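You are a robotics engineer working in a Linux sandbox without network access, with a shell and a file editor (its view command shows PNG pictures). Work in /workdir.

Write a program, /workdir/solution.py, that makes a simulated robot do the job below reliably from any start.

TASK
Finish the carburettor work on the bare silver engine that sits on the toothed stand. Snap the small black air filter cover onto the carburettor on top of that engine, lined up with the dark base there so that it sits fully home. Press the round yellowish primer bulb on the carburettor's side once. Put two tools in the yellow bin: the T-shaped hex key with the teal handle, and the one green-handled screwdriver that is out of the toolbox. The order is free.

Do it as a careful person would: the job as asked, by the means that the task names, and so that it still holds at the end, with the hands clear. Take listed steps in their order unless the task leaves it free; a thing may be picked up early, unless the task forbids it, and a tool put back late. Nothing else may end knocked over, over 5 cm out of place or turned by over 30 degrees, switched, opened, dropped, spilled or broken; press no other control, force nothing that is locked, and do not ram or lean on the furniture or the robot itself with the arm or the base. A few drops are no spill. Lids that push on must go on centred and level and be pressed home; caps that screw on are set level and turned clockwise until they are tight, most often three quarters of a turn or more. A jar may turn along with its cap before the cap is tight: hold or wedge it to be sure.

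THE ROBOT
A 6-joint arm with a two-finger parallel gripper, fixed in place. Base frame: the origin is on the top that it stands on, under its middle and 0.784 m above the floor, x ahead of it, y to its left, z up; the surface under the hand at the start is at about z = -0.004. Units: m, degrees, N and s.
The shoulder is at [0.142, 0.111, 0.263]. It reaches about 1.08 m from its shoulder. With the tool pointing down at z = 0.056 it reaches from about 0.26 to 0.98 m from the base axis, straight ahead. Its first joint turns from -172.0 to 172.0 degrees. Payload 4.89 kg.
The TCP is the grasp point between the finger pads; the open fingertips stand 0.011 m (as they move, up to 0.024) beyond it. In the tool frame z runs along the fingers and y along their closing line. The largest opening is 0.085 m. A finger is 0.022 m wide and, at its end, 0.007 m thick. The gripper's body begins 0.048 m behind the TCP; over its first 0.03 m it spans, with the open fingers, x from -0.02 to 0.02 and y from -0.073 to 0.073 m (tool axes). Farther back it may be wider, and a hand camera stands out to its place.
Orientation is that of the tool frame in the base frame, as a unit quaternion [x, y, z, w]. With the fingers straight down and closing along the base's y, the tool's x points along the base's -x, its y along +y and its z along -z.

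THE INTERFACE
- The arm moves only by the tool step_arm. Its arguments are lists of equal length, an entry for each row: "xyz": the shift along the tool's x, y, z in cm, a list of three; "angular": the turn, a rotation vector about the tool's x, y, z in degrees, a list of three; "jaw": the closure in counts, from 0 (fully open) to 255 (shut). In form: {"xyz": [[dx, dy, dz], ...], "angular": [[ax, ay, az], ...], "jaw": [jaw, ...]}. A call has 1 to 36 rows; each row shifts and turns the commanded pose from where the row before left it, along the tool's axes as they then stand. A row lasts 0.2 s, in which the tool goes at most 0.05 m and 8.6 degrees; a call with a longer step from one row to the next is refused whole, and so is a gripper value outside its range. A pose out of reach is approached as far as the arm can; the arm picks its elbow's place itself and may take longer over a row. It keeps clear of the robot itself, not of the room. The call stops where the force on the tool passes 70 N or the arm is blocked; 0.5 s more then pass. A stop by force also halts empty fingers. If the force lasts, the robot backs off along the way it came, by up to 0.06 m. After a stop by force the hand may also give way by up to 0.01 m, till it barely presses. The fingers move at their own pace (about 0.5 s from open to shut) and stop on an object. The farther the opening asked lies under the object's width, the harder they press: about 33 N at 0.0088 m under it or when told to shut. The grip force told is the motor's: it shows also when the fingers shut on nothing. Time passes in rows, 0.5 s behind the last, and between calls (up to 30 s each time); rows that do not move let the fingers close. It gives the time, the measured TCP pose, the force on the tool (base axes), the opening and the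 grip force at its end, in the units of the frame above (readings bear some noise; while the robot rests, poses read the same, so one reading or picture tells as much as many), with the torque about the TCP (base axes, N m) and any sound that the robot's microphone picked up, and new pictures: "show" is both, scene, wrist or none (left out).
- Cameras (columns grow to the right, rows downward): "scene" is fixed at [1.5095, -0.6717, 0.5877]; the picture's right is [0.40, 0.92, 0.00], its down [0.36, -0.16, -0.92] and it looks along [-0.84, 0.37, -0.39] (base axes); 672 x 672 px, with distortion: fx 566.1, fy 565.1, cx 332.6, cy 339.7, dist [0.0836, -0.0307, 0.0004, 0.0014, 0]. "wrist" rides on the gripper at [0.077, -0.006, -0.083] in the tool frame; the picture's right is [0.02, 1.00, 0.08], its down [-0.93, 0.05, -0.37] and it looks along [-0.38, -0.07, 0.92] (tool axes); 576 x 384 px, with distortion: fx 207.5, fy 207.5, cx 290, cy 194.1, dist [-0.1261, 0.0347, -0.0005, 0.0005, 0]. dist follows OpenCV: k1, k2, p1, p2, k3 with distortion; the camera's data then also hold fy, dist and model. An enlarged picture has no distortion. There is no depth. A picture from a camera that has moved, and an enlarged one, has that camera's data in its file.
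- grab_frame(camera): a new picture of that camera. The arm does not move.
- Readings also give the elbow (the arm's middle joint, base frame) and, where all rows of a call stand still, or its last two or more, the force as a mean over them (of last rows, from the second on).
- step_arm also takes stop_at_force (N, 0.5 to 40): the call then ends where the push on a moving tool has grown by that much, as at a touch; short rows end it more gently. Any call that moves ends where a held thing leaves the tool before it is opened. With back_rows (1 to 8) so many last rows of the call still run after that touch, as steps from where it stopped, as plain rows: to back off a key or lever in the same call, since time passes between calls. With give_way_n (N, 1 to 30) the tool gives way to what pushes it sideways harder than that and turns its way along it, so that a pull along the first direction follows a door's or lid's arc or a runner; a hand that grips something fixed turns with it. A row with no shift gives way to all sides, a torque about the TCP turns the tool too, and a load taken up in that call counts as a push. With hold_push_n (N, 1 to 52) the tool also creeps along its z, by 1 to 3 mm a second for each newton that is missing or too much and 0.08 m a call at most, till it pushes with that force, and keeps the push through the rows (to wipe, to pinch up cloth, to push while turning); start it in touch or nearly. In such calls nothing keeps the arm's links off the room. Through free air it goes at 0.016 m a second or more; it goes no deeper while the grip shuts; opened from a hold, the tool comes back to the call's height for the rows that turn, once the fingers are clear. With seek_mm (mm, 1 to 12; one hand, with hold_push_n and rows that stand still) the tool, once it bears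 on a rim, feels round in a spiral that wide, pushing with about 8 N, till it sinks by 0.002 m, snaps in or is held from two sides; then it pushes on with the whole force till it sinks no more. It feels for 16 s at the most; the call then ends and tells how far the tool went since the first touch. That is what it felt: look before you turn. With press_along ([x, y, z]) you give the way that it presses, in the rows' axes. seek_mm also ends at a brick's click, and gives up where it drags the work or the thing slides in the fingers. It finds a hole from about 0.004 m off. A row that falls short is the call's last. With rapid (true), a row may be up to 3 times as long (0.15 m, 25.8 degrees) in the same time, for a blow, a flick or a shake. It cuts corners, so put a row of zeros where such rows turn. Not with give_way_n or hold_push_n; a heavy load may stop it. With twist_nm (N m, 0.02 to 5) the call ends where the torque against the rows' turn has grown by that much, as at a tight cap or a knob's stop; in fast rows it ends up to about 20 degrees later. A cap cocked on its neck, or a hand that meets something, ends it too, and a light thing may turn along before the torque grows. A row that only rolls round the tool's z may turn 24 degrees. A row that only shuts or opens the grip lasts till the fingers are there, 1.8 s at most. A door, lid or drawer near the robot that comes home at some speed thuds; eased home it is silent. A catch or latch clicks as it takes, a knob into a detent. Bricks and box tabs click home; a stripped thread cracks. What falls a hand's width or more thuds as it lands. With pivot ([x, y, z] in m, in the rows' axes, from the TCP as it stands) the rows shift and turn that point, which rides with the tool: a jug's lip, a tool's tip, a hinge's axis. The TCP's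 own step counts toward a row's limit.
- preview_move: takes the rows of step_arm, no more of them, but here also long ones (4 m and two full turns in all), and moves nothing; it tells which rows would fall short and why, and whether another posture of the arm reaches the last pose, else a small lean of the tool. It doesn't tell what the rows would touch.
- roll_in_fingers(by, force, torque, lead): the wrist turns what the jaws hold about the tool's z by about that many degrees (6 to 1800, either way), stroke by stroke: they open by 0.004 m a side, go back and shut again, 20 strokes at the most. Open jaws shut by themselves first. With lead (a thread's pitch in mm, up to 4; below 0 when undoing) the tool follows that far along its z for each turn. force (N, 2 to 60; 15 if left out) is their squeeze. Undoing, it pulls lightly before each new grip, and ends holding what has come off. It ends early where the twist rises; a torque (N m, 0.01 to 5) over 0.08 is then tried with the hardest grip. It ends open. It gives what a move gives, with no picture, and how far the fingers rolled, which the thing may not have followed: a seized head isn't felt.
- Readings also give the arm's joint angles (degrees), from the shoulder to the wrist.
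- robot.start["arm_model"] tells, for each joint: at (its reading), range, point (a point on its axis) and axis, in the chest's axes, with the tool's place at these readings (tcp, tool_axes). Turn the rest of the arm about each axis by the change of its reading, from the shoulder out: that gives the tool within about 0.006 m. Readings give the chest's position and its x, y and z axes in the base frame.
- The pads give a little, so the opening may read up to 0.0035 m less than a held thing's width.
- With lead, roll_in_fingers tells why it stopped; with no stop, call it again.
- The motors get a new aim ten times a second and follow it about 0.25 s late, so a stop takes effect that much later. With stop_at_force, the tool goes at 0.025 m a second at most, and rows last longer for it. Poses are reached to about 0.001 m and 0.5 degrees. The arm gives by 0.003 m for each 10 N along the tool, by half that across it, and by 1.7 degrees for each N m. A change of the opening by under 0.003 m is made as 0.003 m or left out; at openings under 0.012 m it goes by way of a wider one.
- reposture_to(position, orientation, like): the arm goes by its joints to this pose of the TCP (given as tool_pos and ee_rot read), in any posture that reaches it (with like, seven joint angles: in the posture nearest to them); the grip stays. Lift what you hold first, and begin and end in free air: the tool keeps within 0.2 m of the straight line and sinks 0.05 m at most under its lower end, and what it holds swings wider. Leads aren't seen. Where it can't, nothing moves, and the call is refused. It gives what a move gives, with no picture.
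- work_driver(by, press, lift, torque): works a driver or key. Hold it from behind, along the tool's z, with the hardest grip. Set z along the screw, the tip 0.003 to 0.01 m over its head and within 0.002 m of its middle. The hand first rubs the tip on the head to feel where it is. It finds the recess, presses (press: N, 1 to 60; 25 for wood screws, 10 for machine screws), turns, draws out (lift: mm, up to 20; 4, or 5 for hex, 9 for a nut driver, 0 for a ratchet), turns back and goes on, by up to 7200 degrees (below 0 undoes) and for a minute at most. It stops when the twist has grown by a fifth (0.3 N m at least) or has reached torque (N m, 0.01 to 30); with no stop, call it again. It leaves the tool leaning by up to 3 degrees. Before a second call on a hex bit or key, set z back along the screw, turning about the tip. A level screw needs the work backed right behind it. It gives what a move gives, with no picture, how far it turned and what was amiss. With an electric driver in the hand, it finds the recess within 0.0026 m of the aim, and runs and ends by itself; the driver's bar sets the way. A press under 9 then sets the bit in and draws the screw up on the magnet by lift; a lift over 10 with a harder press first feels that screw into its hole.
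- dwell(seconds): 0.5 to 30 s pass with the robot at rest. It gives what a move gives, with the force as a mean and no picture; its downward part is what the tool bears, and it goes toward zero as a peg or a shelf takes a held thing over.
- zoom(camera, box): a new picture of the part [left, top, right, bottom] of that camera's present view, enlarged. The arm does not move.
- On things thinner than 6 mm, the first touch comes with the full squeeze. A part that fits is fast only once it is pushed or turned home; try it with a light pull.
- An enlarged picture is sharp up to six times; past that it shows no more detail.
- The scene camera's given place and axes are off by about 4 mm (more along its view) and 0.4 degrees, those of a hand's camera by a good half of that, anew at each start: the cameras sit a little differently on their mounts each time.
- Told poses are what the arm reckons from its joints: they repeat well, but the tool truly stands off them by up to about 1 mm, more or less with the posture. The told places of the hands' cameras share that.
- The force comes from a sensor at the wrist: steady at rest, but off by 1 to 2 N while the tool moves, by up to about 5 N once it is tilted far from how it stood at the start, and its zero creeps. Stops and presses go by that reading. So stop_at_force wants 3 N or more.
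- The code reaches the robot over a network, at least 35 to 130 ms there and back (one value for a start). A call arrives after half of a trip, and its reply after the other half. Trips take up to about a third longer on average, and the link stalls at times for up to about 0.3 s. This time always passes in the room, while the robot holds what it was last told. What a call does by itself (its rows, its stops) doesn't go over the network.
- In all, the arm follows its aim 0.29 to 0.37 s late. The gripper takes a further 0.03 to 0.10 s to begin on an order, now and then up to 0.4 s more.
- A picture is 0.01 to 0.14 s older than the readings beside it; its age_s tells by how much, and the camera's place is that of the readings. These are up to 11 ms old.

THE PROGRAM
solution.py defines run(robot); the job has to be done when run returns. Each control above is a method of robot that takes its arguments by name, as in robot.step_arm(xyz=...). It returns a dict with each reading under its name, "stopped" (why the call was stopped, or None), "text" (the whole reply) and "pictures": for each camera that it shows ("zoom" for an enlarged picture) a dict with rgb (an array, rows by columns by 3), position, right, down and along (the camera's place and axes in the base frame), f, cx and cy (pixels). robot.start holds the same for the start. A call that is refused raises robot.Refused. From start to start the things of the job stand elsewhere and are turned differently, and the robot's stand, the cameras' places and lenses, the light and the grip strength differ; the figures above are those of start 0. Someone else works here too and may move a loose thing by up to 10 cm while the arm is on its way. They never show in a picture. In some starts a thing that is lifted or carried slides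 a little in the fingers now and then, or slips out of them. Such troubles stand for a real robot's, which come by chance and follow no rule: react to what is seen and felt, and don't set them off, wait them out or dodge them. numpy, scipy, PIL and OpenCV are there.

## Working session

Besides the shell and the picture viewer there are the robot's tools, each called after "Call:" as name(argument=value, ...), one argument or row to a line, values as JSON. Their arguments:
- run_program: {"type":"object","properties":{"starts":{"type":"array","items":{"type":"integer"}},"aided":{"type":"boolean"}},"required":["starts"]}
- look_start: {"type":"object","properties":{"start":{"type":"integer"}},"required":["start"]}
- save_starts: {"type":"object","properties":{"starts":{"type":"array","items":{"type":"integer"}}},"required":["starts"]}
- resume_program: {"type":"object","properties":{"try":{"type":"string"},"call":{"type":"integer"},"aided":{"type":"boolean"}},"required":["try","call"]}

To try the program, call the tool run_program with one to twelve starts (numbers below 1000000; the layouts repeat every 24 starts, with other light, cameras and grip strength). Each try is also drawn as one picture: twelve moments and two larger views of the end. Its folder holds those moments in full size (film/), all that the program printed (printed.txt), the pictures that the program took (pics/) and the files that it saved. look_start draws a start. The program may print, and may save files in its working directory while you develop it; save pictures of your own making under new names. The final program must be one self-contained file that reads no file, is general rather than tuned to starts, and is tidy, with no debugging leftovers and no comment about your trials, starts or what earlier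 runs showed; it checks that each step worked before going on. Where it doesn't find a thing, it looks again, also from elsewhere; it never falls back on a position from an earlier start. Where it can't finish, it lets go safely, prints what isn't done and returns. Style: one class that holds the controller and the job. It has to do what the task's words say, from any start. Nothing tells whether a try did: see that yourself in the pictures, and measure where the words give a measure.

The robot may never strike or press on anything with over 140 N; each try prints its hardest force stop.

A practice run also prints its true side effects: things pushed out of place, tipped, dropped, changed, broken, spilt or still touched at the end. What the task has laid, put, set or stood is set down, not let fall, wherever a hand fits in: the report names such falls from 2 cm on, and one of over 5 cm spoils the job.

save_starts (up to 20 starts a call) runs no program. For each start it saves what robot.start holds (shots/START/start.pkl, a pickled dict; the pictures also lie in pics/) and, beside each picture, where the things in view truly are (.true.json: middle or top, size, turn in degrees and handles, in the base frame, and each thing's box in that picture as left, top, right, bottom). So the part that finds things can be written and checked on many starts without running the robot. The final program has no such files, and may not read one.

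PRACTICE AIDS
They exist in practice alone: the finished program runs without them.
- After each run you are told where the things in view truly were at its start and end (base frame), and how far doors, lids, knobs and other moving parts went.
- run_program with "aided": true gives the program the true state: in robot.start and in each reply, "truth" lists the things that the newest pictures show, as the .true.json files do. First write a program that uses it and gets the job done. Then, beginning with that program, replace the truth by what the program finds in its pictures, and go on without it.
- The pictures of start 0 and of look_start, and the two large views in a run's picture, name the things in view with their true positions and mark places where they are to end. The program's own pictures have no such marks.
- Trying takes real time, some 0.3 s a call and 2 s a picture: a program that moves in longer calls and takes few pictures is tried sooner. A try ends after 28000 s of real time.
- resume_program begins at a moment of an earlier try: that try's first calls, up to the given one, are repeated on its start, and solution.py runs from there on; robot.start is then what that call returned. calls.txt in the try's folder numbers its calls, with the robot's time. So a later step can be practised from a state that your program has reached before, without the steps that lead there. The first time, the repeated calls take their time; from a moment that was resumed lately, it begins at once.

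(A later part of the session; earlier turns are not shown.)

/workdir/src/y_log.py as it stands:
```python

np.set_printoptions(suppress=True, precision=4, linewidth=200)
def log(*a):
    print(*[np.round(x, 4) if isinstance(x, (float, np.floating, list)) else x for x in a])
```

Call:
run_program(
  starts=[16],
)

```text
start 16: the program crashed; ended at 117 s after 77 calls; force stops 0; side effects: t hex key is still touched; picture: runs/014_start16/film.png
truly, at the start (base frame, m): carburettor middle [0.427, -0.193, 0.263], turned 55.0 degrees; primer bulb middle [0.44, -0.152, 0.26], slid to -0.0 (shut 0.0, open 0.006); four millimetre tee hex key middle [0.468, 0.133, 0.003], turned 107.0 degrees; parts bin middle [0.674, -0.38, 0.053], turned -156.0 degrees; short green screwdriver middle [0.657, 0.003, 0.002], turned -57.0 degrees; right carburettor screw middle [0.417, -0.164, 0.26], turned 55.0 degrees; throttle lever middle [0.408, -0.156, 0.26], turned to -0.0 degrees (shut 0.0, open 60.0); choke lever middle [0.456, -0.217, 0.272], turned to 0.0 degrees (shut 0.0, open 40.0); left carburettor screw middle [0.427, -0.192, 0.26], turned 55.0 degrees; intake block middle [0.422, -0.178, 0.235], turned 55.0 degrees; starter cup middle [0.448, -0.206, 0.196], turned to 0.0 degrees (shut 0.0, open 360.0); bare engine middle [0.433, -0.199, 0.199], turned 55.0 degrees; spark plug middle [0.369, -0.132, 0.184], turned 55.0 degrees; stop switch wire middle [0.349, -0.256, 0.206]; sprocket engine stand middle [0.432, -0.184, 0.064], turned 90.0 degrees; ignition lead middle [0.544, 0.219, 0.125]
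truly, at the end (base frame, m): carburettor middle [0.427, -0.193, 0.263], turned 55.0 degrees; primer bulb middle [0.44, -0.152, 0.26], slid to -0.0 (shut 0.0, open 0.006); four millimetre tee hex key middle [0.47, 0.132, 0.072], turned 105.0 degrees; parts bin middle [0.674, -0.38, 0.053], turned -156.0 degrees; short green screwdriver middle [0.657, 0.003, 0.002], turned -57.0 degrees; ignition lead middle [0.544, 0.219, 0.125]; spare engine spark plug middle [0.578, 0.255, 0.126], turned 110.0 degrees; spark plug boot middle [0.576, 0.248, 0.147], turned 110.0 degrees; spare red engine middle [0.54, 0.293, 0.063], turned 110.0 degrees; second engine cover middle [0.544, 0.306, 0.102], turned 110.0 degrees; oily cotton rag middle [0.643, -0.129, 0.008]; sprocket engine stand middle [0.432, -0.184, 0.064], turned 90.0 degrees; bare engine middle [0.433, -0.199, 0.199], turned 55.0 degrees; intake block middle [0.422, -0.178, 0.235], turned 55.0 degrees; starter cup middle [0.448, -0.206, 0.196], turned to 0.0 degrees (shut 0.0, open 360.0); right carburettor screw middle [0.417, -0.164, 0.26], turned 55.0 degrees
truly, parts that move: primer bulb slides from 0 (shut) to 6 (open) mm: -0 at the start, -0 to -0 on the way, -0 at the end; throttle lever turns from 0 (shut) to 60 (open) degrees: -0 at the start, -0 to -0 on the way, -0 at the end; choke lever turns from 0 (shut) to 40 (open) degrees: 0 at the start, 0 to 0 on the way, 0 at the end; starter cup turns from 0 (shut) to 360 (open) degrees: 0 at the start, 0 to 0 on the way, 0 at the end
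base [ 0.4283 -0.1969  0.282   0.9545] 0.8019
base [ 0.4284 -0.2008  0.2813  0.9509] 1.4546
base [ 0.43   -0.1974  0.2813  0.9515] 1.3025
base [ 0.4271 -0.1972  0.2812  0.9497] 1.3513
mount [ -2.2426  -2.6529  -3.236  -17.9496   6.3136  -7.3605] res 4.4874
table -0.0035 -0.0058 True
bin [ 0.6772 -0.3828 -0.0058 -2.7128] [0.1582 0.2581 0.1154] 0.7732
hex key [ 0.4676  0.131  -0.0058  1.8658] 0.9381 1.0
plans [0.5935 0.5935 0.6    0.6    0.7257 0.7257] [0.6217 0.6502 0.9022 0.6    0.7257 0.7602]
hex key [ 0.4645  0.1327 -0.0058  1.8369] 0.917 1.0
gripped hex key 0.02 [0.2  0.11 0.92] 32.3 [ 0.0004 -0.0009 -0.0004]
berth [ 0.024  -0.03    0.0286] 20.0 [-0.  0. -1.] 0.0
Traceback (most recent call last):
  File "solution.py", line 1095, in run
    j.stow(k)
    ~~~~~~^^^
  File "solution.py", line 1077, in stow
    self.travel(pos + (self.bin_size[2] + 0.02) * UP, rot)
    ~~~~~~~~~~~^^^^^^^^^^^^^^^^^^^^^^^^^^^^^^^^^^^^^^^^^^^
  File "solution.py", line 614, in travel
    raise RuntimeError("no clear way for the arm")
RuntimeError: no clear way for the arm
```

```bash
cd /workdir && ls && ls src && cat mk.sh && cat src/a_head.py src/b_vision.py
```

```text
cv.py
dev.py
explore_lib.py
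lay.py
m.py
mk.sh
mont.py
mounts.pkl
pics
pl.pkl
pl.py
pl2.pkl
pl3.pkl
rect.py
rel.py
runs
shots
solution.py
src
start0
t.py
tr.py
v
x1.py
a_head.py
b_vision.py
b_z_edges.py
c_motion.py
d_cam.py
e_handle.py
x_collect.py
y_log.py
#!/bin/bash
# usage: mk.sh [main-file]
cd /workdir; cat src/[a-w]_*.py src/y_log.py ${1:-src/z_main.py} > solution.py; python -c "import ast;ast.parse(open('solution.py').read())"
"""Carburettor job: two tools into the yellow bin, primer bulb pressed, filter cover snapped on."""
from types import SimpleNamespace

import cv2
import numpy as np
from scipy import ndimage
from scipy.optimize import least_squares, minimize
from scipy.spatial import cKDTree
from scipy.spatial.transform import Rotation

MM = 0.001
UP = np.array([0.0, 0.0, 1.0])
FLAT = np.array([1.0, 1.0, 0.0])
HOVER = 0.07  # height over a grip from which the last look is taken
RELEASE = 0.012  # how much the fingers open to let go
JOINT_SWEEP = np.array([0.8, 0.8, 0.5, 0.3, 0.25, 0.1])  # how far the hand moves for a radian of each joint


# ---------------------------------------------------------------- geometry

def unit(v):
    return v / np.linalg.norm(v, axis=-1, keepdims=True)


def turn(vector):
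    """Rotation matrix of a rotation vector."""
    return Rotation.from_rotvec(vector).as_matrix()


def about_z(angle):
    return turn(np.multiply.outer(angle, UP))


def hand_axes(yaw, pitch=0.0, roll=0.0):
    """Fingers down and the tool's x along yaw; then leaned about the tool's x and y."""
    return about_z(yaw) @ turn(np.multiply.outer(np.pi + roll, [1, 0, 0])) @ turn(np.multiply.outer(pitch, [0, 1, 0]))


def apart(a, b):
    """Distance as seen from above."""
    return np.hypot(a[..., 0] - b[..., 0], a[..., 1] - b[..., 1])


def heading(v):
    return np.arctan2(v[..., 1], v[..., 0])


def along_line(corners, step):
    """Evenly spaced points on a polyline."""
    corners = np.asarray(corners, float)
    run = np.r_[0, np.cumsum(np.linalg.norm(np.diff(corners, axis=0), axis=1))]
    at = np.linspace(0, run[-1], max(2, int(run[-1] / step) + 1))
    return np.stack([np.interp(at, run, column) for column in corners.T], axis=1)


def tip_reach(opening):
    """How far the fingertips stand beyond the TCP at this opening."""
    return np.interp(opening / MM, [0, 18, 31, 45, 58, 72, 85], [23.4, 23.7, 22.9, 21.2, 18.9, 15, 10.5]) * MM


# ---------------------------------------------------------------- pictures

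def make_view(picture):
    """A picture without lens distortion, with its camera's data."""
    rgb = np.ascontiguousarray(picture["rgb"], np.uint8)
    f, centre = picture["f"], np.array([picture["cx"], picture["cy"]])
    if picture.get("dist") is not None:
        lens = np.array([[f, 0, centre[0]], [0, picture.get("fy", f), centre[1]], [0, 0, 1]])
        plain = np.array([[f, 0, centre[0]], [0, f, centre[1]], [0, 0, 1]])
        rgb = cv2.undistort(rgb, lens, np.array(picture["dist"], float), None, plain)
    axes = np.array([picture["right"], picture["down"], picture["along"]], float).T
    return SimpleNamespace(rgb=rgb, f=f, centre=centre, pos=np.array(picture["position"], float), axes=axes,
                           open=np.ones(rgb.shape[:2], np.uint8))


def remounted(view, mount):
    """The view with its camera shifted by mount[:3] and turned by mount[3:], in its own axes."""
    return SimpleNamespace(**{**vars(view), "pos": view.pos + view.axes @ mount[:3], "axes": view.axes @ turn(mount[3:])})


def coloured(rgb, colour):
    """Which pixels lie within a range of hue and over a least saturation."""
    hue, saturation, value = cv2.split(cv2.cvtColor(rgb.astype(np.float32), cv2.COLOR_RGB2HSV))
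    return (hue > colour[0]) & (hue < colour[1]) & (saturation > colour[2]) & (saturation * value > 11)


def project(view, points):
    local = (points - view.pos) @ view.axes
    return view.f * local[..., :2] / np.maximum(local[..., 2:], 1e-3) + view.centre


def rays(view, pixels):
    flat = (np.asarray(pixels, float) - view.centre) / view.f
    return np.concatenate([flat, np.ones_like(flat[..., :1])], -1) @ view.axes.T


def on_level(view, pixels, height):
    """Where the pixels' rays meet a level plane."""
    ray = rays(view, pixels)
    return view.pos + ray * (height - view.pos[2]) / np.minimum(ray[..., 2:], -1e-3)


def sample(image, pixels, order=cv2.INTER_LINEAR):
    """The image at a 2-D array of pixel positions; zero outside it."""
    return cv2.remap(image, np.clip(pixels, -9, 9999).astype(np.float32), None, order)


def stereo(left, right):
    """A depth picture (zero where unknown) from two views a few centimetres apart, with its points."""
    base = right.pos - left.pos
    x = unit(base)
    y = unit(np.cross(left.axes[:, 2], x))
    scan = SimpleNamespace(f=left.f, centre=left.centre, pos=left.pos, axes=np.stack([x, y, np.cross(x, y)], 1))
    rows, columns = np.indices(left.open.shape)
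    ray = rays(scan, np.stack([columns, rows], -1))
    seen = [project(view, view.pos + ray) for view in (left, right)]
    images = [np.pad(sample(view.rgb, at), ((0, 0), (80, 0), (0, 0))) for view, at in zip((left, right), seen)]
    matcher = cv2.StereoSGBM_create(0, 80, 5, P1=300, P2=1500, disp12MaxDiff=1, preFilterCap=63, uniquenessRatio=20,
                                    speckleWindowSize=80, speckleRange=1, mode=cv2.STEREO_SGBM_MODE_HH)
    shift = matcher.compute(*images)[:, 80:] / 16
    free = [sample(view.open, at, cv2.INTER_NEAREST) > 0 for view, at in zip((left, right), seen)]
    good = (shift > 4) & (columns > shift + 2) & free[0] & free[1][rows, np.clip(columns - shift, 0, columns).astype(int)]
    good &= ndimage.maximum_filter(shift, 3) - ndimage.minimum_filter(np.where(good, shift, 99), 3) < 1.5
    scan.depth = np.where(good, left.f * np.linalg.norm(base) / np.maximum(shift, 1), 0).astype(np.float32)
    scan.nearest = ndimage.minimum_filter(np.where(good, scan.depth, 9), 3) % 9
    scan.points = thinned(left.pos + ray[good] * scan.depth[good, None], 0.008, 3)
    scan.noise = 0.008 + 0.07 * ((scan.points - scan.pos) @ scan.axes[:, 2]) ** 2
    return scan


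def thinned(points, cell, least=1):
    """The mean point of each cell that holds at least so many points."""
    keys = (np.floor(points / cell).astype(np.int64) + 4096) @ [2 ** 26, 2 ** 13, 1]
    _, index, count = np.unique(keys, return_inverse=True, return_counts=True)
    means = np.stack([np.bincount(index, column) for column in points.T], -1) / count[:, None]
    return means[count >= least]


def agreed(points, scans):
    """The points that the scans confirm rather than see through; near scans count most."""
    votes = np.zeros(len(points))
    for scan in scans:
        depth = (points - scan.pos) @ scan.axes[:, 2]
        pixels = np.round(project(scan, points)).astype(int)
        within = (depth > 0.1) & (pixels >= 0).all(1) & (pixels < scan.depth.shape[::-1]).all(1)
        column, row = pixels[within].T
        depth = depth[within]
        slack = 0.008 + 0.07 * depth ** 2
        met, passed = abs(scan.depth[row, column] - depth) < slack, scan.nearest[row, column] > depth + 1.5 * slack
        votes[within] += (met - 1.5 * passed) / np.maximum(depth, 0.3) ** 2
    return points[votes > 0]
```

```bash
cd /workdir && cat src/b_z_edges.py
```

```text
# ---------------------------------------------------------------- edge models

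def loop(discs, z):
    """The closed outline round some discs (x, y, radius) at a height."""
    discs = np.array(discs, float)
    ways = about_z(np.linspace(0, 2 * np.pi, 97))[:, :2, 0]
    outer = discs[np.argmax(ways @ discs[:, :2].T + discs[:, 2], axis=1)]
    return np.c_[outer[:, :2] + outer[:, 2:] * ways, np.full(len(ways), z)]


def frame(left, right, near, far, radius, z):
    """A rectangle with rounded corners."""
    return loop([(x, y, radius) for x in (left + radius, right - radius) for y in (near + radius, far - radius)], z)


def edges(lines, step=2.0):
    """Polylines in millimetres as short pieces (start, end) in metres."""
    runs = [along_line(line, step) * MM for line in lines]
    return np.concatenate([np.stack([run[:-1], run[1:]], 1) for run in runs])


def placed(model, pose):
    """Model points set at x, y, z and yaw."""
    cos, sin = np.cos(pose[3]), np.sin(pose[3])
    return model @ np.array([[cos, sin, 0], [-sin, cos, 0], [0, 0, 1]]) + pose[:3]


def edge_field(rgb, grain):
    """Edges as vectors at twice their angle, evened out over strong and weak contrast."""
    tone = cv2.GaussianBlur(np.log(rgb + np.float32(20)), (0, 0), grain)
    slope = (cv2.Sobel(tone, -1, 0, 1) - 1j * cv2.Sobel(tone, -1, 1, 0)) * grain / 8
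    doubled = (slope * slope).mean(-1)
    power = abs(doubled)
    doubled /= np.sqrt((power + 1e-9) * (cv2.GaussianBlur(power, (0, 0), 4 * grain) + 0.012 ** 2))
    return np.dstack([doubled.real, doubled.imag]).astype(np.float32)


def edge_support(view, field, pieces):
    """For each piece, how well the picture shows an edge along it."""
    ends = project(view, pieces)
    angle = 2 * heading(ends[:, 1] - ends[:, 0])
    seen = sample(field, ends.mean(1)[None])[0]
    return seen[:, 0] * np.cos(angle) + seen[:, 1] * np.sin(angle)


def climb(merit, start, steps):
    """The nearby values with the greatest merit, and that merit."""
    simplex = np.vstack([np.zeros(len(start)), np.eye(len(start))])
    best = minimize(lambda v: -merit(start + v * steps), simplex[0], method="Nelder-Mead",
                    options=dict(initial_simplex=simplex, xatol=0.03, fatol=1e-3, adaptive=True))
    return start + best.x * steps, -best.fun


def visible_edges(shape, view, place):
    """A shape's marks and the outline of its convex solids, as the view shows them."""
    seen = [project(view, place(solid * MM)).astype(np.float32) for solid in shape.solids]
    hulls = [cv2.convexHull(corners, returnPoints=False).ravel() for corners in seen]
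    pieces = [shape.marks]
    for solid, hull in zip(shape.solids, hulls):
        outline = edges([solid[np.r_[hull, hull[0]]]], shape.step)
        middles = project(view, place(outline.mean(1))).tolist()
        depth = [[cv2.pointPolygonTest(corners[other], at, True) for at in middles] for corners, other in zip(seen, hulls)]
        pieces.append(outline[np.max(depth, axis=0) < 0.6])
    pieces = np.concatenate(pieces)
    return pieces[sample(view.open, project(view, place(pieces.mean(1)))[None], cv2.INTER_NEAREST)[0] > 0]


def fit_edges(views, shape, place, values, steps, blurs):
    """Fit place(points, values) of a shape to the edges in the views, from coarse to fine (blurs in mm)."""
    merit = 0.0
    for blur in np.multiply(blurs, MM):
        terms = []
        for view in views:
            pieces = visible_edges(shape, view, lambda points: place(points, values))
            if len(pieces) > 20:
                grain = blur * view.f / np.linalg.norm(place(pieces, values).mean((0, 1)) - view.pos)
                terms.append((view, edge_field(view.rgb, max(0.7, grain)), pieces))
        if not terms:
            return values, 0.0
        values, merit = climb(lambda v: np.hstack([edge_support(view, field, place(pieces, v))
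                                                   for view, field, pieces in terms]).mean(), values, np.multiply(steps, blur))
    return values, merit


def search_edges(views, pieces, around, reach, cell):
    """Poses of a flat edge model on the level of a point and within reach of it, the best first."""
    size = int(np.linalg.norm(pieces[..., :2], axis=-1).max() / cell) + 2
    half = int(reach / cell) + size
    grid = around + cell * np.dstack([*np.mgrid[-half:half + 1, -half:half + 1][::-1], np.zeros([2 * half + 1] * 2)])
    field, weight = 0, 0.01
    for view in views:
        pixels = project(view, grid + pieces[..., 2].mean() * UP)
        soft = cv2.GaussianBlur(view.rgb, (0, 0), 0.4 * cell * view.f / np.linalg.norm(around - view.pos))
        free = cv2.erode(sample(view.open, pixels, cv2.INTER_NEAREST), np.ones((7, 7)))[..., None]
        field, weight = field + edge_field(sample(soft, pixels), 0.9) * free, weight + free
    field = cv2.GaussianBlur(field / weight ** 0.75, (0, 0), 0.7).astype(np.float32)
    merit = yaws = np.full([2 * (half - size) + 1] * 2, -1.0)
    for yaw in np.radians(np.arange(0, 360, 3 if size > 30 else 6)):
        ends = placed(pieces, np.array([0, 0, 0, yaw]))
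        column, row = np.round(ends.mean(1)[:, :2] / cell + size).astype(int).T
        angle = 2 * heading(ends[:, 1] - ends[:, 0])
        stencil = np.zeros((2 * size + 1, 2 * size + 1, 2), np.float32)
        np.add.at(stencil, (row, column), np.c_[np.cos(angle), np.sin(angle)] / len(pieces))
        match = cv2.matchTemplate(field, stencil, cv2.TM_CCORR)
        merit, yaws = np.maximum(merit, match), np.where(match > merit, yaw, yaws)
    peaks = np.argwhere((merit == ndimage.maximum_filter(merit, size)) & (merit > 0.1))
    peaks = sorted(map(tuple, peaks), key=lambda peak: -merit[peak])
    return [np.r_[grid[row + size, column + size], yaws[row, column]] for row, column in peaks[:6]]


def patches(view, kind, table):
    """Patches of a thing's colour and about its size, as (misfit, pose on the bench)."""
    mask = (coloured(view.rgb, kind.colour) * view.open).astype(np.uint8)
    _, labels, stats, _ = cv2.connectedComponentsWithStats(cv2.morphologyEx(mask, cv2.MORPH_CLOSE, np.ones((3, 3))))
    for label in np.flatnonzero(stats[1:, cv2.CC_STAT_AREA] >= 20) + 1:
        points = on_level(view, np.argwhere(labels == label)[:, ::-1], table + kind.patch[2])[:, :2]
        spread, axes = np.linalg.eigh(np.cov(points.T))
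        misfit = np.hypot(*(np.log(np.sqrt(12 * abs(spread[::-1]) + 1e-9) / kind.patch[:2]) * [1.5, 1]))
        if misfit < 0.9:
            yield misfit, np.r_[points.mean(0), table, heading(axes[:, 0])]


# ---------------------------------------------------------------- the things
# Each in its own frame, in millimetres. marks and solids are what a camera sees of it, balls the room that it
# takes; a grip is x, y, the tool's heading in degrees, the width between the fingers and a cost.

def profile(half, z):
    """Both sides of an outline that is mirrored about the x axis."""
    return edges([[(x, side * y, z) for x, y in half] for side in (1, -1)])


def block(*values):
    """All combinations of the values, one in each row."""
    return np.stack(np.meshgrid(*values, indexing="ij"), -1).reshape(-1, len(values)).astype(float)


BASE = SimpleNamespace(name="carburettor", solids=[], marks=edges([
    loop([(-18, -27, 11), (18, -27, 11), (18, 27, 11), (9.3, 18.6, 19), (-11.2, -0.2, 17.6)], 1),
    loop([(4.6, 4.9, 4.5)], 0.4), loop([(21.6, 28.9, 4.5)], 0.4), loop([(13, 17, 5.6)], -1.5), loop([(13, 17, 7.9)], -2),
    frame(-6.3, 4.6, -33.6, -27.6, 0.5, -1), frame(11.8, 21.5, -29.6, -24.6, 0.5, -1)]))
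ENGINE = MM * np.vstack([
    block(np.linspace(-30, 30, 7), np.linspace(-39, 39, 9), (2, -20)),
    along_line([(-18, 73, -48), (-70, 62, -51), (-107, 42, -65), (-123, 20, -88), (-117, -14, -117), (-144, -23, -125)], 8),
    *[along_line(frame(-58, 58, -82, 70, 15, z), 15) for z in range(-55, -150, -25)],
    *[along_line(loop([(20, 4, 88)], z), 15) for z in range(-150, -280, -25)]])
BULB_TIP = np.array([49.8, 16.8, -22]) * MM
BULB_STROKE = 6 * MM

COVER_PLAN = np.array([(side * x, y, 3) for x, y in [(28.5, 37.6), (26, 4), (17, -38.2)] for side in (1, -1)])
COVER = SimpleNamespace(
    name="air filter cover", marks=edges([loop([(0, -18.1, 5.3)], 27.5)]), step=2,
    solids=[np.vstack([loop(COVER_PLAN, 0), loop(COVER_PLAN, 11.2), loop(COVER_PLAN - [0, 0, 2], 13.2)])[::3],
            np.vstack([frame(-18, 18, -41.2, 38.8, 3, 13.4), frame(-18, 18, -23, 38.8, 3, 24.3),
                       frame(-16, 16, -23, 36.8, 1, 26.3)])[::3]],
    plan=edges([loop(COVER_PLAN, 10), loop([(0, -18.5, 7)], 25), *[[(x, -15, 22), (x, 36, 22)] for x in (-17, 17)]]),
    balls=np.array([(side * x, y, 12, 12) for x, y in [(21, 31), (19, 16), (17, 1), (13, -15), (10, -31)] for side in (1, -1)]),
    grips=[(0, -8, 90, 57, 0), (0, -16, 90, 54, 0.3)])

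KEY = SimpleNamespace(
    name="hex key", colour=(152, 208, 0.2), patch=(0.072, 0.028, 0.009), solids=[],
    marks=profile([(-76, 0), (-76, 32), (-71, 40), (-60, 39), (-57, 33), (-53, 11), (-49, 5.5), (-42, 4.5), (-42, 2.2),
                   (75, 2.2), (75, 0)], 8),
    handle=block((-70, -62), range(-30, 31, 5), [9]),
    balls=np.vstack([block((-68, -63), range(-32, 33, 16), [9], [9]), block(range(-48, 73, 12), [0], [8], [5])]),
    grips=[(-28, 0, 0, 4, 0), (-66, 22, 90, 20, 0.6), (-66, -22, 90, 20, 0.6), (20, 0, 0, 4, 0.7), (58, 0, 0, 4, 1.1)])

DRIVER = SimpleNamespace(
    name="screwdriver", colour=(105, 162, 0.27), patch=(0.058, 0.016, 0.009), solids=[],
    marks=profile([(-67, 0), (-66, 5), (-59, 9), (-22, 9), (-16, 6.5), (-11, 8.5), (-5, 8.5), (-1, 5), (-1, 2.4),
                   (66, 2.4), (66, 0)], 8),
    handle=block(range(-58, -5, 4), (-4, 4), [8]),
    balls=np.vstack([block(range(-58, -7, 10), [0], [9], [9]), block(range(4, 65, 12), [0], [8], [4])]),
    grips=[(-35, 0, 0, 17, 0), (20, 0, 0, 4, 0.7), (45, 0, 0, 4, 1.1)])

BIN = SimpleNamespace(
    name="yellow bin", colour=(35, 66, 0.42), patch=(0.25, 0.17, 0.085), size=np.array([0.15, 0.24, 0.125]), floor=3 * MM,
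    marks=np.zeros((0, 2, 3)), step=6,
    solids=[wall * (1 - 0.04 * FLAT * (1 - wall[:, 2:] / 125)) for wall in (
        block((-75, 75), (-120, 120), (0, 70)), block((-75, 75), (110, 120), (0, 125)),
        block((-75, -66), (-120, 120), (0, 125)), block((66, 75), (-120, 120), (0, 125)))],
    walls=np.vstack([block((-72, 72), np.linspace(-117, 117, 36), np.linspace(8, 124, 18)),
                     block(np.linspace(-72, 72, 22), [117], np.linspace(8, 124, 18)),
                     block(np.linspace(-72, 72, 22), [-115], np.linspace(8, 70, 10)),
                     block((-65, 65), [-117], np.linspace(70, 124, 9)), block(np.linspace(-66, 66, 20), [107], [108])]))


def yellow_depth(view, guess):
    """For each pixel, how far (m) it lies inside the outline of a yellow patch; glare within one counts as yellow."""
    mask = np.uint8(coloured(view.rgb, BIN.colour))
    outlines = [line for line in cv2.findContours(mask, cv2.RETR_EXTERNAL, cv2.CHAIN_APPROX_SIMPLE)[0] if cv2.contourArea(line) > 300]
    mask, hull = (cv2.drawContours(0 * mask, lines, -1, 1, cv2.FILLED) for lines in (outlines, list(map(cv2.convexHull, outlines))))
    glare = coloured(view.rgb, (40, 75, 0.12)) & (view.rgb[..., 1] > 200) | (view.rgb[..., 1] > 245) & (hull > 0)
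    mask = np.uint8(ndimage.binary_fill_holes(mask | glare & cv2.dilate(hull, np.ones((7, 7)))))
    inside, outside = (cv2.distanceTransform(part, cv2.DIST_L2, 5) for part in (mask, 1 - mask))
    pixel = float(np.linalg.norm(guess[:3] + 0.1 * UP - view.pos) / view.f)
    return cv2.GaussianBlur(inside - outside + 0.5 - mask, (0, 0), 0.8) * pixel


def fit_bin(views, guess, size, give, flips):
    """The bin's pose and size (free to differ by a share) from its outline, and the share of it that fits."""
    depths = [yellow_depth(view, guess) for view in views]

    def place(points, v):
        return placed(points * np.exp(v[3:]) * size / BIN.size, np.r_[v[:2], guess[2], v[2]])

    def misses(v, outlines):
        off = [ndimage.map_coordinates(depth, project(view, place(outline, v)).T[::-1], order=1, mode="nearest")
               for view, depth, outline in zip(views, depths, outlines)]
        return np.hstack([*off, np.tile(v[3:] / give * 0.6 * MM, 8)])

    fits = []
    limit = np.repeat([np.inf, 3 * give], 3)
    for flip in flips:
        v = np.r_[guess[:2], guess[3] + flip, 0, 0, 0]
        for tolerance in (10, 4, 2, 1):
            outlines = [visible_edges(BIN, view, lambda points: place(points, v)).mean(1) for view in views]
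            fit = least_squares(misses, v, args=(outlines,), loss="cauchy", f_scale=tolerance * MM,
                                x_scale=[1, 1, 10, 10, 10, 10], bounds=(-limit, limit), max_nfev=20)
            v = fit.x
        fits.append((np.exp(-(fit.fun / 0.002) ** 2).mean(), v))
    merit, v = max(fits, key=lambda fit: fit[0])
    return np.r_[v[:2], guess[2], v[2]], np.exp(v[3:]) * size, merit
```

```bash
cd /workdir && cat src/c_motion.py
```

```text
class CarburettorJob:
    """Controller and job. A step that cannot be done raises RuntimeError."""

    def __init__(self, robot):
        self.robot = robot
        self.heard = []
        self.read(robot.start)
        self.pos, self.rot = self.true_pos, self.true_rot
        self.free_force = self.force
        self.opening = 0.085
        self.table = 0.0
        self.held = None
        self.poses, self.known = {}, {}
        self.bin_size = self.bin_home = None
        self.room = np.zeros((0, 3))
        self.tree = cKDTree(self.room)
        self.measure_arm(robot.start)
        self.set_up_cameras(robot.start["pictures"])

    # ------------------------------------------------------------ arm model

    def measure_arm(self, start):
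        model = start["arm_model"]
        point, left = np.array(model["point"]), np.array(model["axis"][1])
        self.shoulder = point[0] + start["chest position"]
        self.offsets = (point - point[0]) @ left
        flat = point - np.outer(self.offsets, left)
        self.upper, self.fore = np.linalg.norm(flat[3] - flat[1]), np.linalg.norm(flat[4] - flat[3])
        self.hand = point[5, 2] - model["tcp"][2]
        self.link = np.linalg.norm((point[6] - point[5])[:2])

    def joints(self, pos, rot):
        """Pan, lift, bend, pitch, swing and roll for tool poses; NaN where they are out of reach."""
        z = rot[..., 2]
        wrist = pos - self.hand * z - self.shoulder
        with np.errstate(invalid="ignore"):
            pan = heading(wrist) - np.arcsin(self.offsets[5] / np.hypot(wrist[..., 0], wrist[..., 1]))
            out = np.stack([np.cos(pan), np.sin(pan), 0 * pan], -1)
            left = np.cross(UP, out)
            link = unit(np.cross(z, left))
            end = wrist - self.link * link
            u, v = np.sum(end * out, -1), end[..., 2]
            bend = np.arccos((u * u + v * v - self.upper ** 2 - self.fore ** 2) / (2 * self.upper * self.fore))
        lift = np.arctan2(v, u) + np.arctan2(self.fore * np.sin(bend), self.upper + self.fore * np.cos(bend))
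        pitch = np.arctan2(link[..., 2], np.sum(link * out, -1))
        swing = np.arcsin(np.sum(z * left, -1))
        roll = np.arctan2(np.sum(rot[..., 1] * link, -1), -np.sum(rot[..., 0] * link, -1))
        return np.stack([pan, lift, bend, pitch, swing, roll], -1)

    @staticmethod
    def in_range(q):
        pan, _, bend, _, _, roll = np.moveaxis(np.degrees(q), -1, 0)
        return (abs(pan) < 115) & (bend > 14) & (bend < 160) & (abs(roll) < 172)

    def posture(self, q):
        """Tool position and axes, elbow, forearm's end and the arm's left for joint values."""
        pan, lift, bend, pitch, swing, roll = np.moveaxis(q[..., None], -2, 0)
        out = np.concatenate([np.cos(pan), np.sin(pan), 0 * pan], -1)
        left = np.cross(UP, out)

        def raised(angle):
            return np.cos(angle) * out + np.sin(angle) * UP

        elbow = self.shoulder + self.upper * raised(lift)
        end = elbow + self.fore * raised(lift - bend)
        link = raised(pitch)
        z = np.cos(swing) * raised(pitch - np.pi / 2) + np.sin(swing) * left
        x = -np.cos(roll) * link - np.sin(roll) * np.cross(z, link)
        pos = end + self.offsets[5] * left + self.link * link + self.hand * z
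        return pos, np.stack([x, np.cross(z, x), z], -1), elbow, end, left

    def arm_balls(self, q):
        """Centres and radii of balls that cover the arm's links."""
        pos, rot, elbow, end, left = self.posture(q)
        upper, fore, wrist = (self.offsets[i] * left for i in (1, 3, 5))
        neck = pos - self.hand * rot[..., 2]
        links = [((self.shoulder + elbow) / 2 + upper, elbow + upper, 0.052, 6),
                 (elbow + fore, elbow + 1.1 * upper, 0.062, 5),
                 (elbow + fore, end + fore, 0.044, 13),
                 (end - 2 * fore, end + wrist, 0.045, 5),
                 (end + wrist, neck, 0.052, 3),
                 (neck, pos - 0.125 * rot[..., 2], 0.041, 6)]
        centres = np.concatenate([np.linspace(a, b, n, axis=-2) for a, b, _, n in links], -2)
        return centres, np.concatenate([[radius] * n for _, _, radius, n in links])

    def hand_balls(self, opening):
        """Balls (x, y, z, radius in the tool frame) that cover the gripper and its camera."""
        half, tip = opening / 2 / MM, tip_reach(opening) / MM
        knuckle = np.interp(half, [0, 17, 43], [54, 59, 62]), np.interp(half, [0, 17, 43], [-68, -76, -90])
        side = [(x, half + 6, tip - back, 7) for x in (-5, 5) for back in (7, 19, 31)]
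        side += [(0, half + 8, tip - 46, 15), (0, 22, -68, 21), (0, 22, -90, 22), (-41, 7, -95, 15), (-41, 7, -112, 15)]
        side += [(0, y, z, 8) for y, z in np.linspace((half + 24, tip - 50), knuckle, 6)]
        side += [(24, 14, -115, 15), (-24, 14, -115, 15)]
        side = np.array(side) * MM
        camera = self.eye - 0.018 * self.eye_axes[:, 2]
        return np.vstack([side, side * [1, -1, 1, 1], [*camera, 0.022], [0.052, 0, -0.118, 0.012]])

    def body(self, opening=None, hold=None):
        """Balls that cover the hand and what it holds."""
        hold = hold or self.held
        balls = self.hand_balls(self.width if opening is None else opening)
        if hold is None:
            return balls
        return np.vstack([balls, np.c_[hold.pos + hold.balls[:, :3] @ hold.rot.T, hold.balls[:, 3]]])

    def gap(self, centres, radii):
        """Least free distance (up to 4 cm) between each set of balls and the obstacles."""
        distance = self.tree.query(centres, distance_upper_bound=0.04 + np.max(radii))[0]
        return np.minimum((distance - radii).min(-1), 0.04)

    def clearance(self, q, balls):
        """Free distance round the arm and round balls that ride with the tool; -1 where the joints can't do it."""
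        result = np.full(q.shape[:-1], -1.0)
        ok = self.in_range(q)
        pos, rot = self.posture(q[ok])[:2]
        hand = pos[:, None] + balls[:, :3] @ rot.swapaxes(1, 2)
        arm, radii = self.arm_balls(q[ok])
        over_table = (arm[..., 2] - radii).min(-1) - self.table
        result[ok] = np.minimum.reduce([self.gap(hand, balls[:, 3]), self.gap(arm, radii + 0.005), over_table])
        return result

    def rank(self, pos, rot, cost, balls, way, wanted=0.012, least=0.0, count=1):
        """The cheapest poses that are clear, also along a way from them: their indices and costs with crowding."""
        way = np.broadcast_to(way, pos.shape)
        order = np.flatnonzero(self.in_range(self.joints(pos, rot)) & self.in_range(self.joints(pos + way, rot)))
        order = order[np.argsort(cost[order], kind="stable")]
        total = np.full(len(pos), np.inf)
        for first in range(0, len(order), 600):
            live = order[first:first + 600]
            if np.sum(total < cost[live[0]]) >= count:
                break
            free = np.full(len(live), wanted)
            for share in np.linspace(0, 1, 2 + int(np.linalg.norm(way[live], axis=1).max() / 0.025)):
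                free = np.minimum(free, self.clearance(self.joints(pos[live] + share * way[live], rot[live]), balls))
                live, free = live[free > least], free[free > least]
            total[live] = cost[live] + (1 - free / wanted) ** 2
        best = np.argsort(total)[:min(count, np.isfinite(total).sum())]
        return best, total[best]

    # ------------------------------------------------------------ moving

    def read(self, reply):
        self.reply = reply
        self.true_pos = np.array(reply["tool_pos"])
        self.true_rot = Rotation.from_quat(reply["ee_rot"]).as_matrix()
        self.force = np.array(reply.get("mean force", reply["contact_force"]))
        self.width = reply["width"]
        if reply.get("heard"):
            self.heard.append(str(reply["heard"]))

    def rows(self, poses):
        """The arguments of step_arm that lead from the commanded pose through these poses."""
        steps = list(zip([(self.pos, self.rot)] + poses, poses))
        jaw = int(np.clip(round(255 - self.opening / 0.085 * 255), 0, 255))
        return dict(xyz=[(100 * a[1].T @ (b[0] - a[0])).tolist() for a, b in steps],
                    angular=[Rotation.from_matrix(a[1].T @ b[1]).as_rotvec(degrees=True).tolist() for a, b in steps],
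                    jaw=[jaw] * len(steps))

    def send(self, poses, **options):
        """Go through the poses, a row each. Returns why the arm stopped, or None."""
        for first in range(0, len(poses), 36):
            part = poses[first:first + 36]
            self.read(self.robot.step_arm(**self.rows(part), **options))
            astray = np.linalg.norm(self.true_pos - part[-1][0]) > 0.008 + 0.0004 * np.linalg.norm(self.force)
            stop = self.reply["stopped"] or ("the arm fell short" if astray else None)
            self.pos, self.rot = (self.true_pos, self.true_rot) if stop else part[-1]
            if self.held and self.width < 0.3 * self.held.width:
                name, self.held = self.held.kind.name, None
                self.lose(name)
                raise RuntimeError(f"the {name} slipped out of the fingers")
            if stop:
                return stop
        return None

    def rest(self, rows=2):
        return self.send([(self.pos, self.rot)] * rows)

    def set_jaw(self, opening):
        self.opening = opening
        return self.rest(1)

    def slide(self, pos, rot=None, step=0.02, settle=1, **options):
        """Move the tool along a straight line."""
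        twist = Rotation.from_matrix(self.rot.T @ (self.rot if rot is None else rot)).as_rotvec()
        count = int(np.ceil(max(np.linalg.norm(pos - self.pos) / step, np.linalg.norm(twist) / 0.1, 1)))
        shares = list(np.arange(1, count + 1) / count) + [1] * settle
        return self.send([(self.pos + s * (pos - self.pos), self.rot @ turn(s * twist)) for s in shares], **options)

    def press_on(self, way, force, limit, step=1.5 * MM):
        """Edge along a way until it takes so much force. Tells whether it did before the limit."""
        for _ in range(int(limit / step) + 1):
            if (self.free_force - self.force) @ way > force:
                return True
            self.slide(self.pos + step * way, settle=2)
        return False

    def trim(self, pos, rot):
        """Go to a pose nearby and take out what the servos leave over."""
        self.slide(pos, rot, step=0.01, settle=3)
        for _ in range(2):
            if np.linalg.norm(pos - self.true_pos) > 0.4 * MM:
                self.slide(self.pos + pos - self.true_pos, settle=3)

    def route(self, goal):
        """A way through joint space to the goal: the most direct one that keeps clear, else the clearest."""
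        start = self.joints(self.pos, self.rot)

        def hub(q, height, radius):
            pos, rot = self.posture(q)[:2]
            out = (pos - self.shoulder) * FLAT
            out *= np.clip(np.linalg.norm(out), 0.36, radius) / np.linalg.norm(out)
            upright = self.joints(self.shoulder * FLAT + out + max(height, pos[2]) * UP, hand_axes(0))
            return np.r_[upright[:5], q[5]]

        ways = [[start, goal]]
        for height, radius in ((0.25, 0.85), (0.4, 0.78), (0.4, 0.62), (0.5, 0.7), (0.5, 0.5)):
            a, b = hub(start, height, radius), hub(goal, height, radius)
            ways += [[start, a, goal], [start, b, goal], [start, a, b, goal]]
        best = (-np.inf, None)
        for way in ways:
            q = along_line(np.array(way) * JOINT_SWEEP, 0.012) / JOINT_SWEEP
            free = self.clearance(q, self.body())
            steps = np.arange(len(q))
            wanted = np.minimum.reduce([free[0] + 0.002 * steps, free[-1] + 0.002 * steps[::-1], 0.035 + 0 * steps])
            merit = (free - wanted).min()
            if merit > best[0]:
                best = (merit, q, (free - np.minimum(wanted, 0.003)).min())
            if merit > -0.002:
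                break
        return best[1] if best[2] > -0.004 else None

    def travel(self, pos, rot):
        """Go to a pose round the obstacles."""
        goal = self.joints(pos, rot)
        q = self.route(goal) if self.in_range(goal) else None
        if q is None:
            raise RuntimeError("no clear way for the arm")
        places, axes = self.posture(q)[:2]
        turns = Rotation.from_matrix(axes[:-1].swapaxes(1, 2) @ axes[1:]).magnitude()
        pace = 0.7 if self.held else 1.0
        cost = np.r_[0, np.cumsum(np.maximum(np.linalg.norm(np.diff(places, axis=0), axis=1) / 0.045, turns / 0.135))]
        count = int(np.ceil(cost[-1] / pace)) + 2
        speed = np.minimum(np.minimum(np.arange(1, count + 1), np.arange(count, 0, -1)), 3)
        at = np.cumsum(speed) / speed.sum() * cost[-1]
        poses = list(zip(*self.posture(np.stack([np.interp(at, cost, joint) for joint in q.T], -1))[:2]))
        stop = self.send(poses + 2 * poses[-1:])
        if stop:
            raise RuntimeError(f"stopped on the way: {stop}")
        self.free_force = self.force
```

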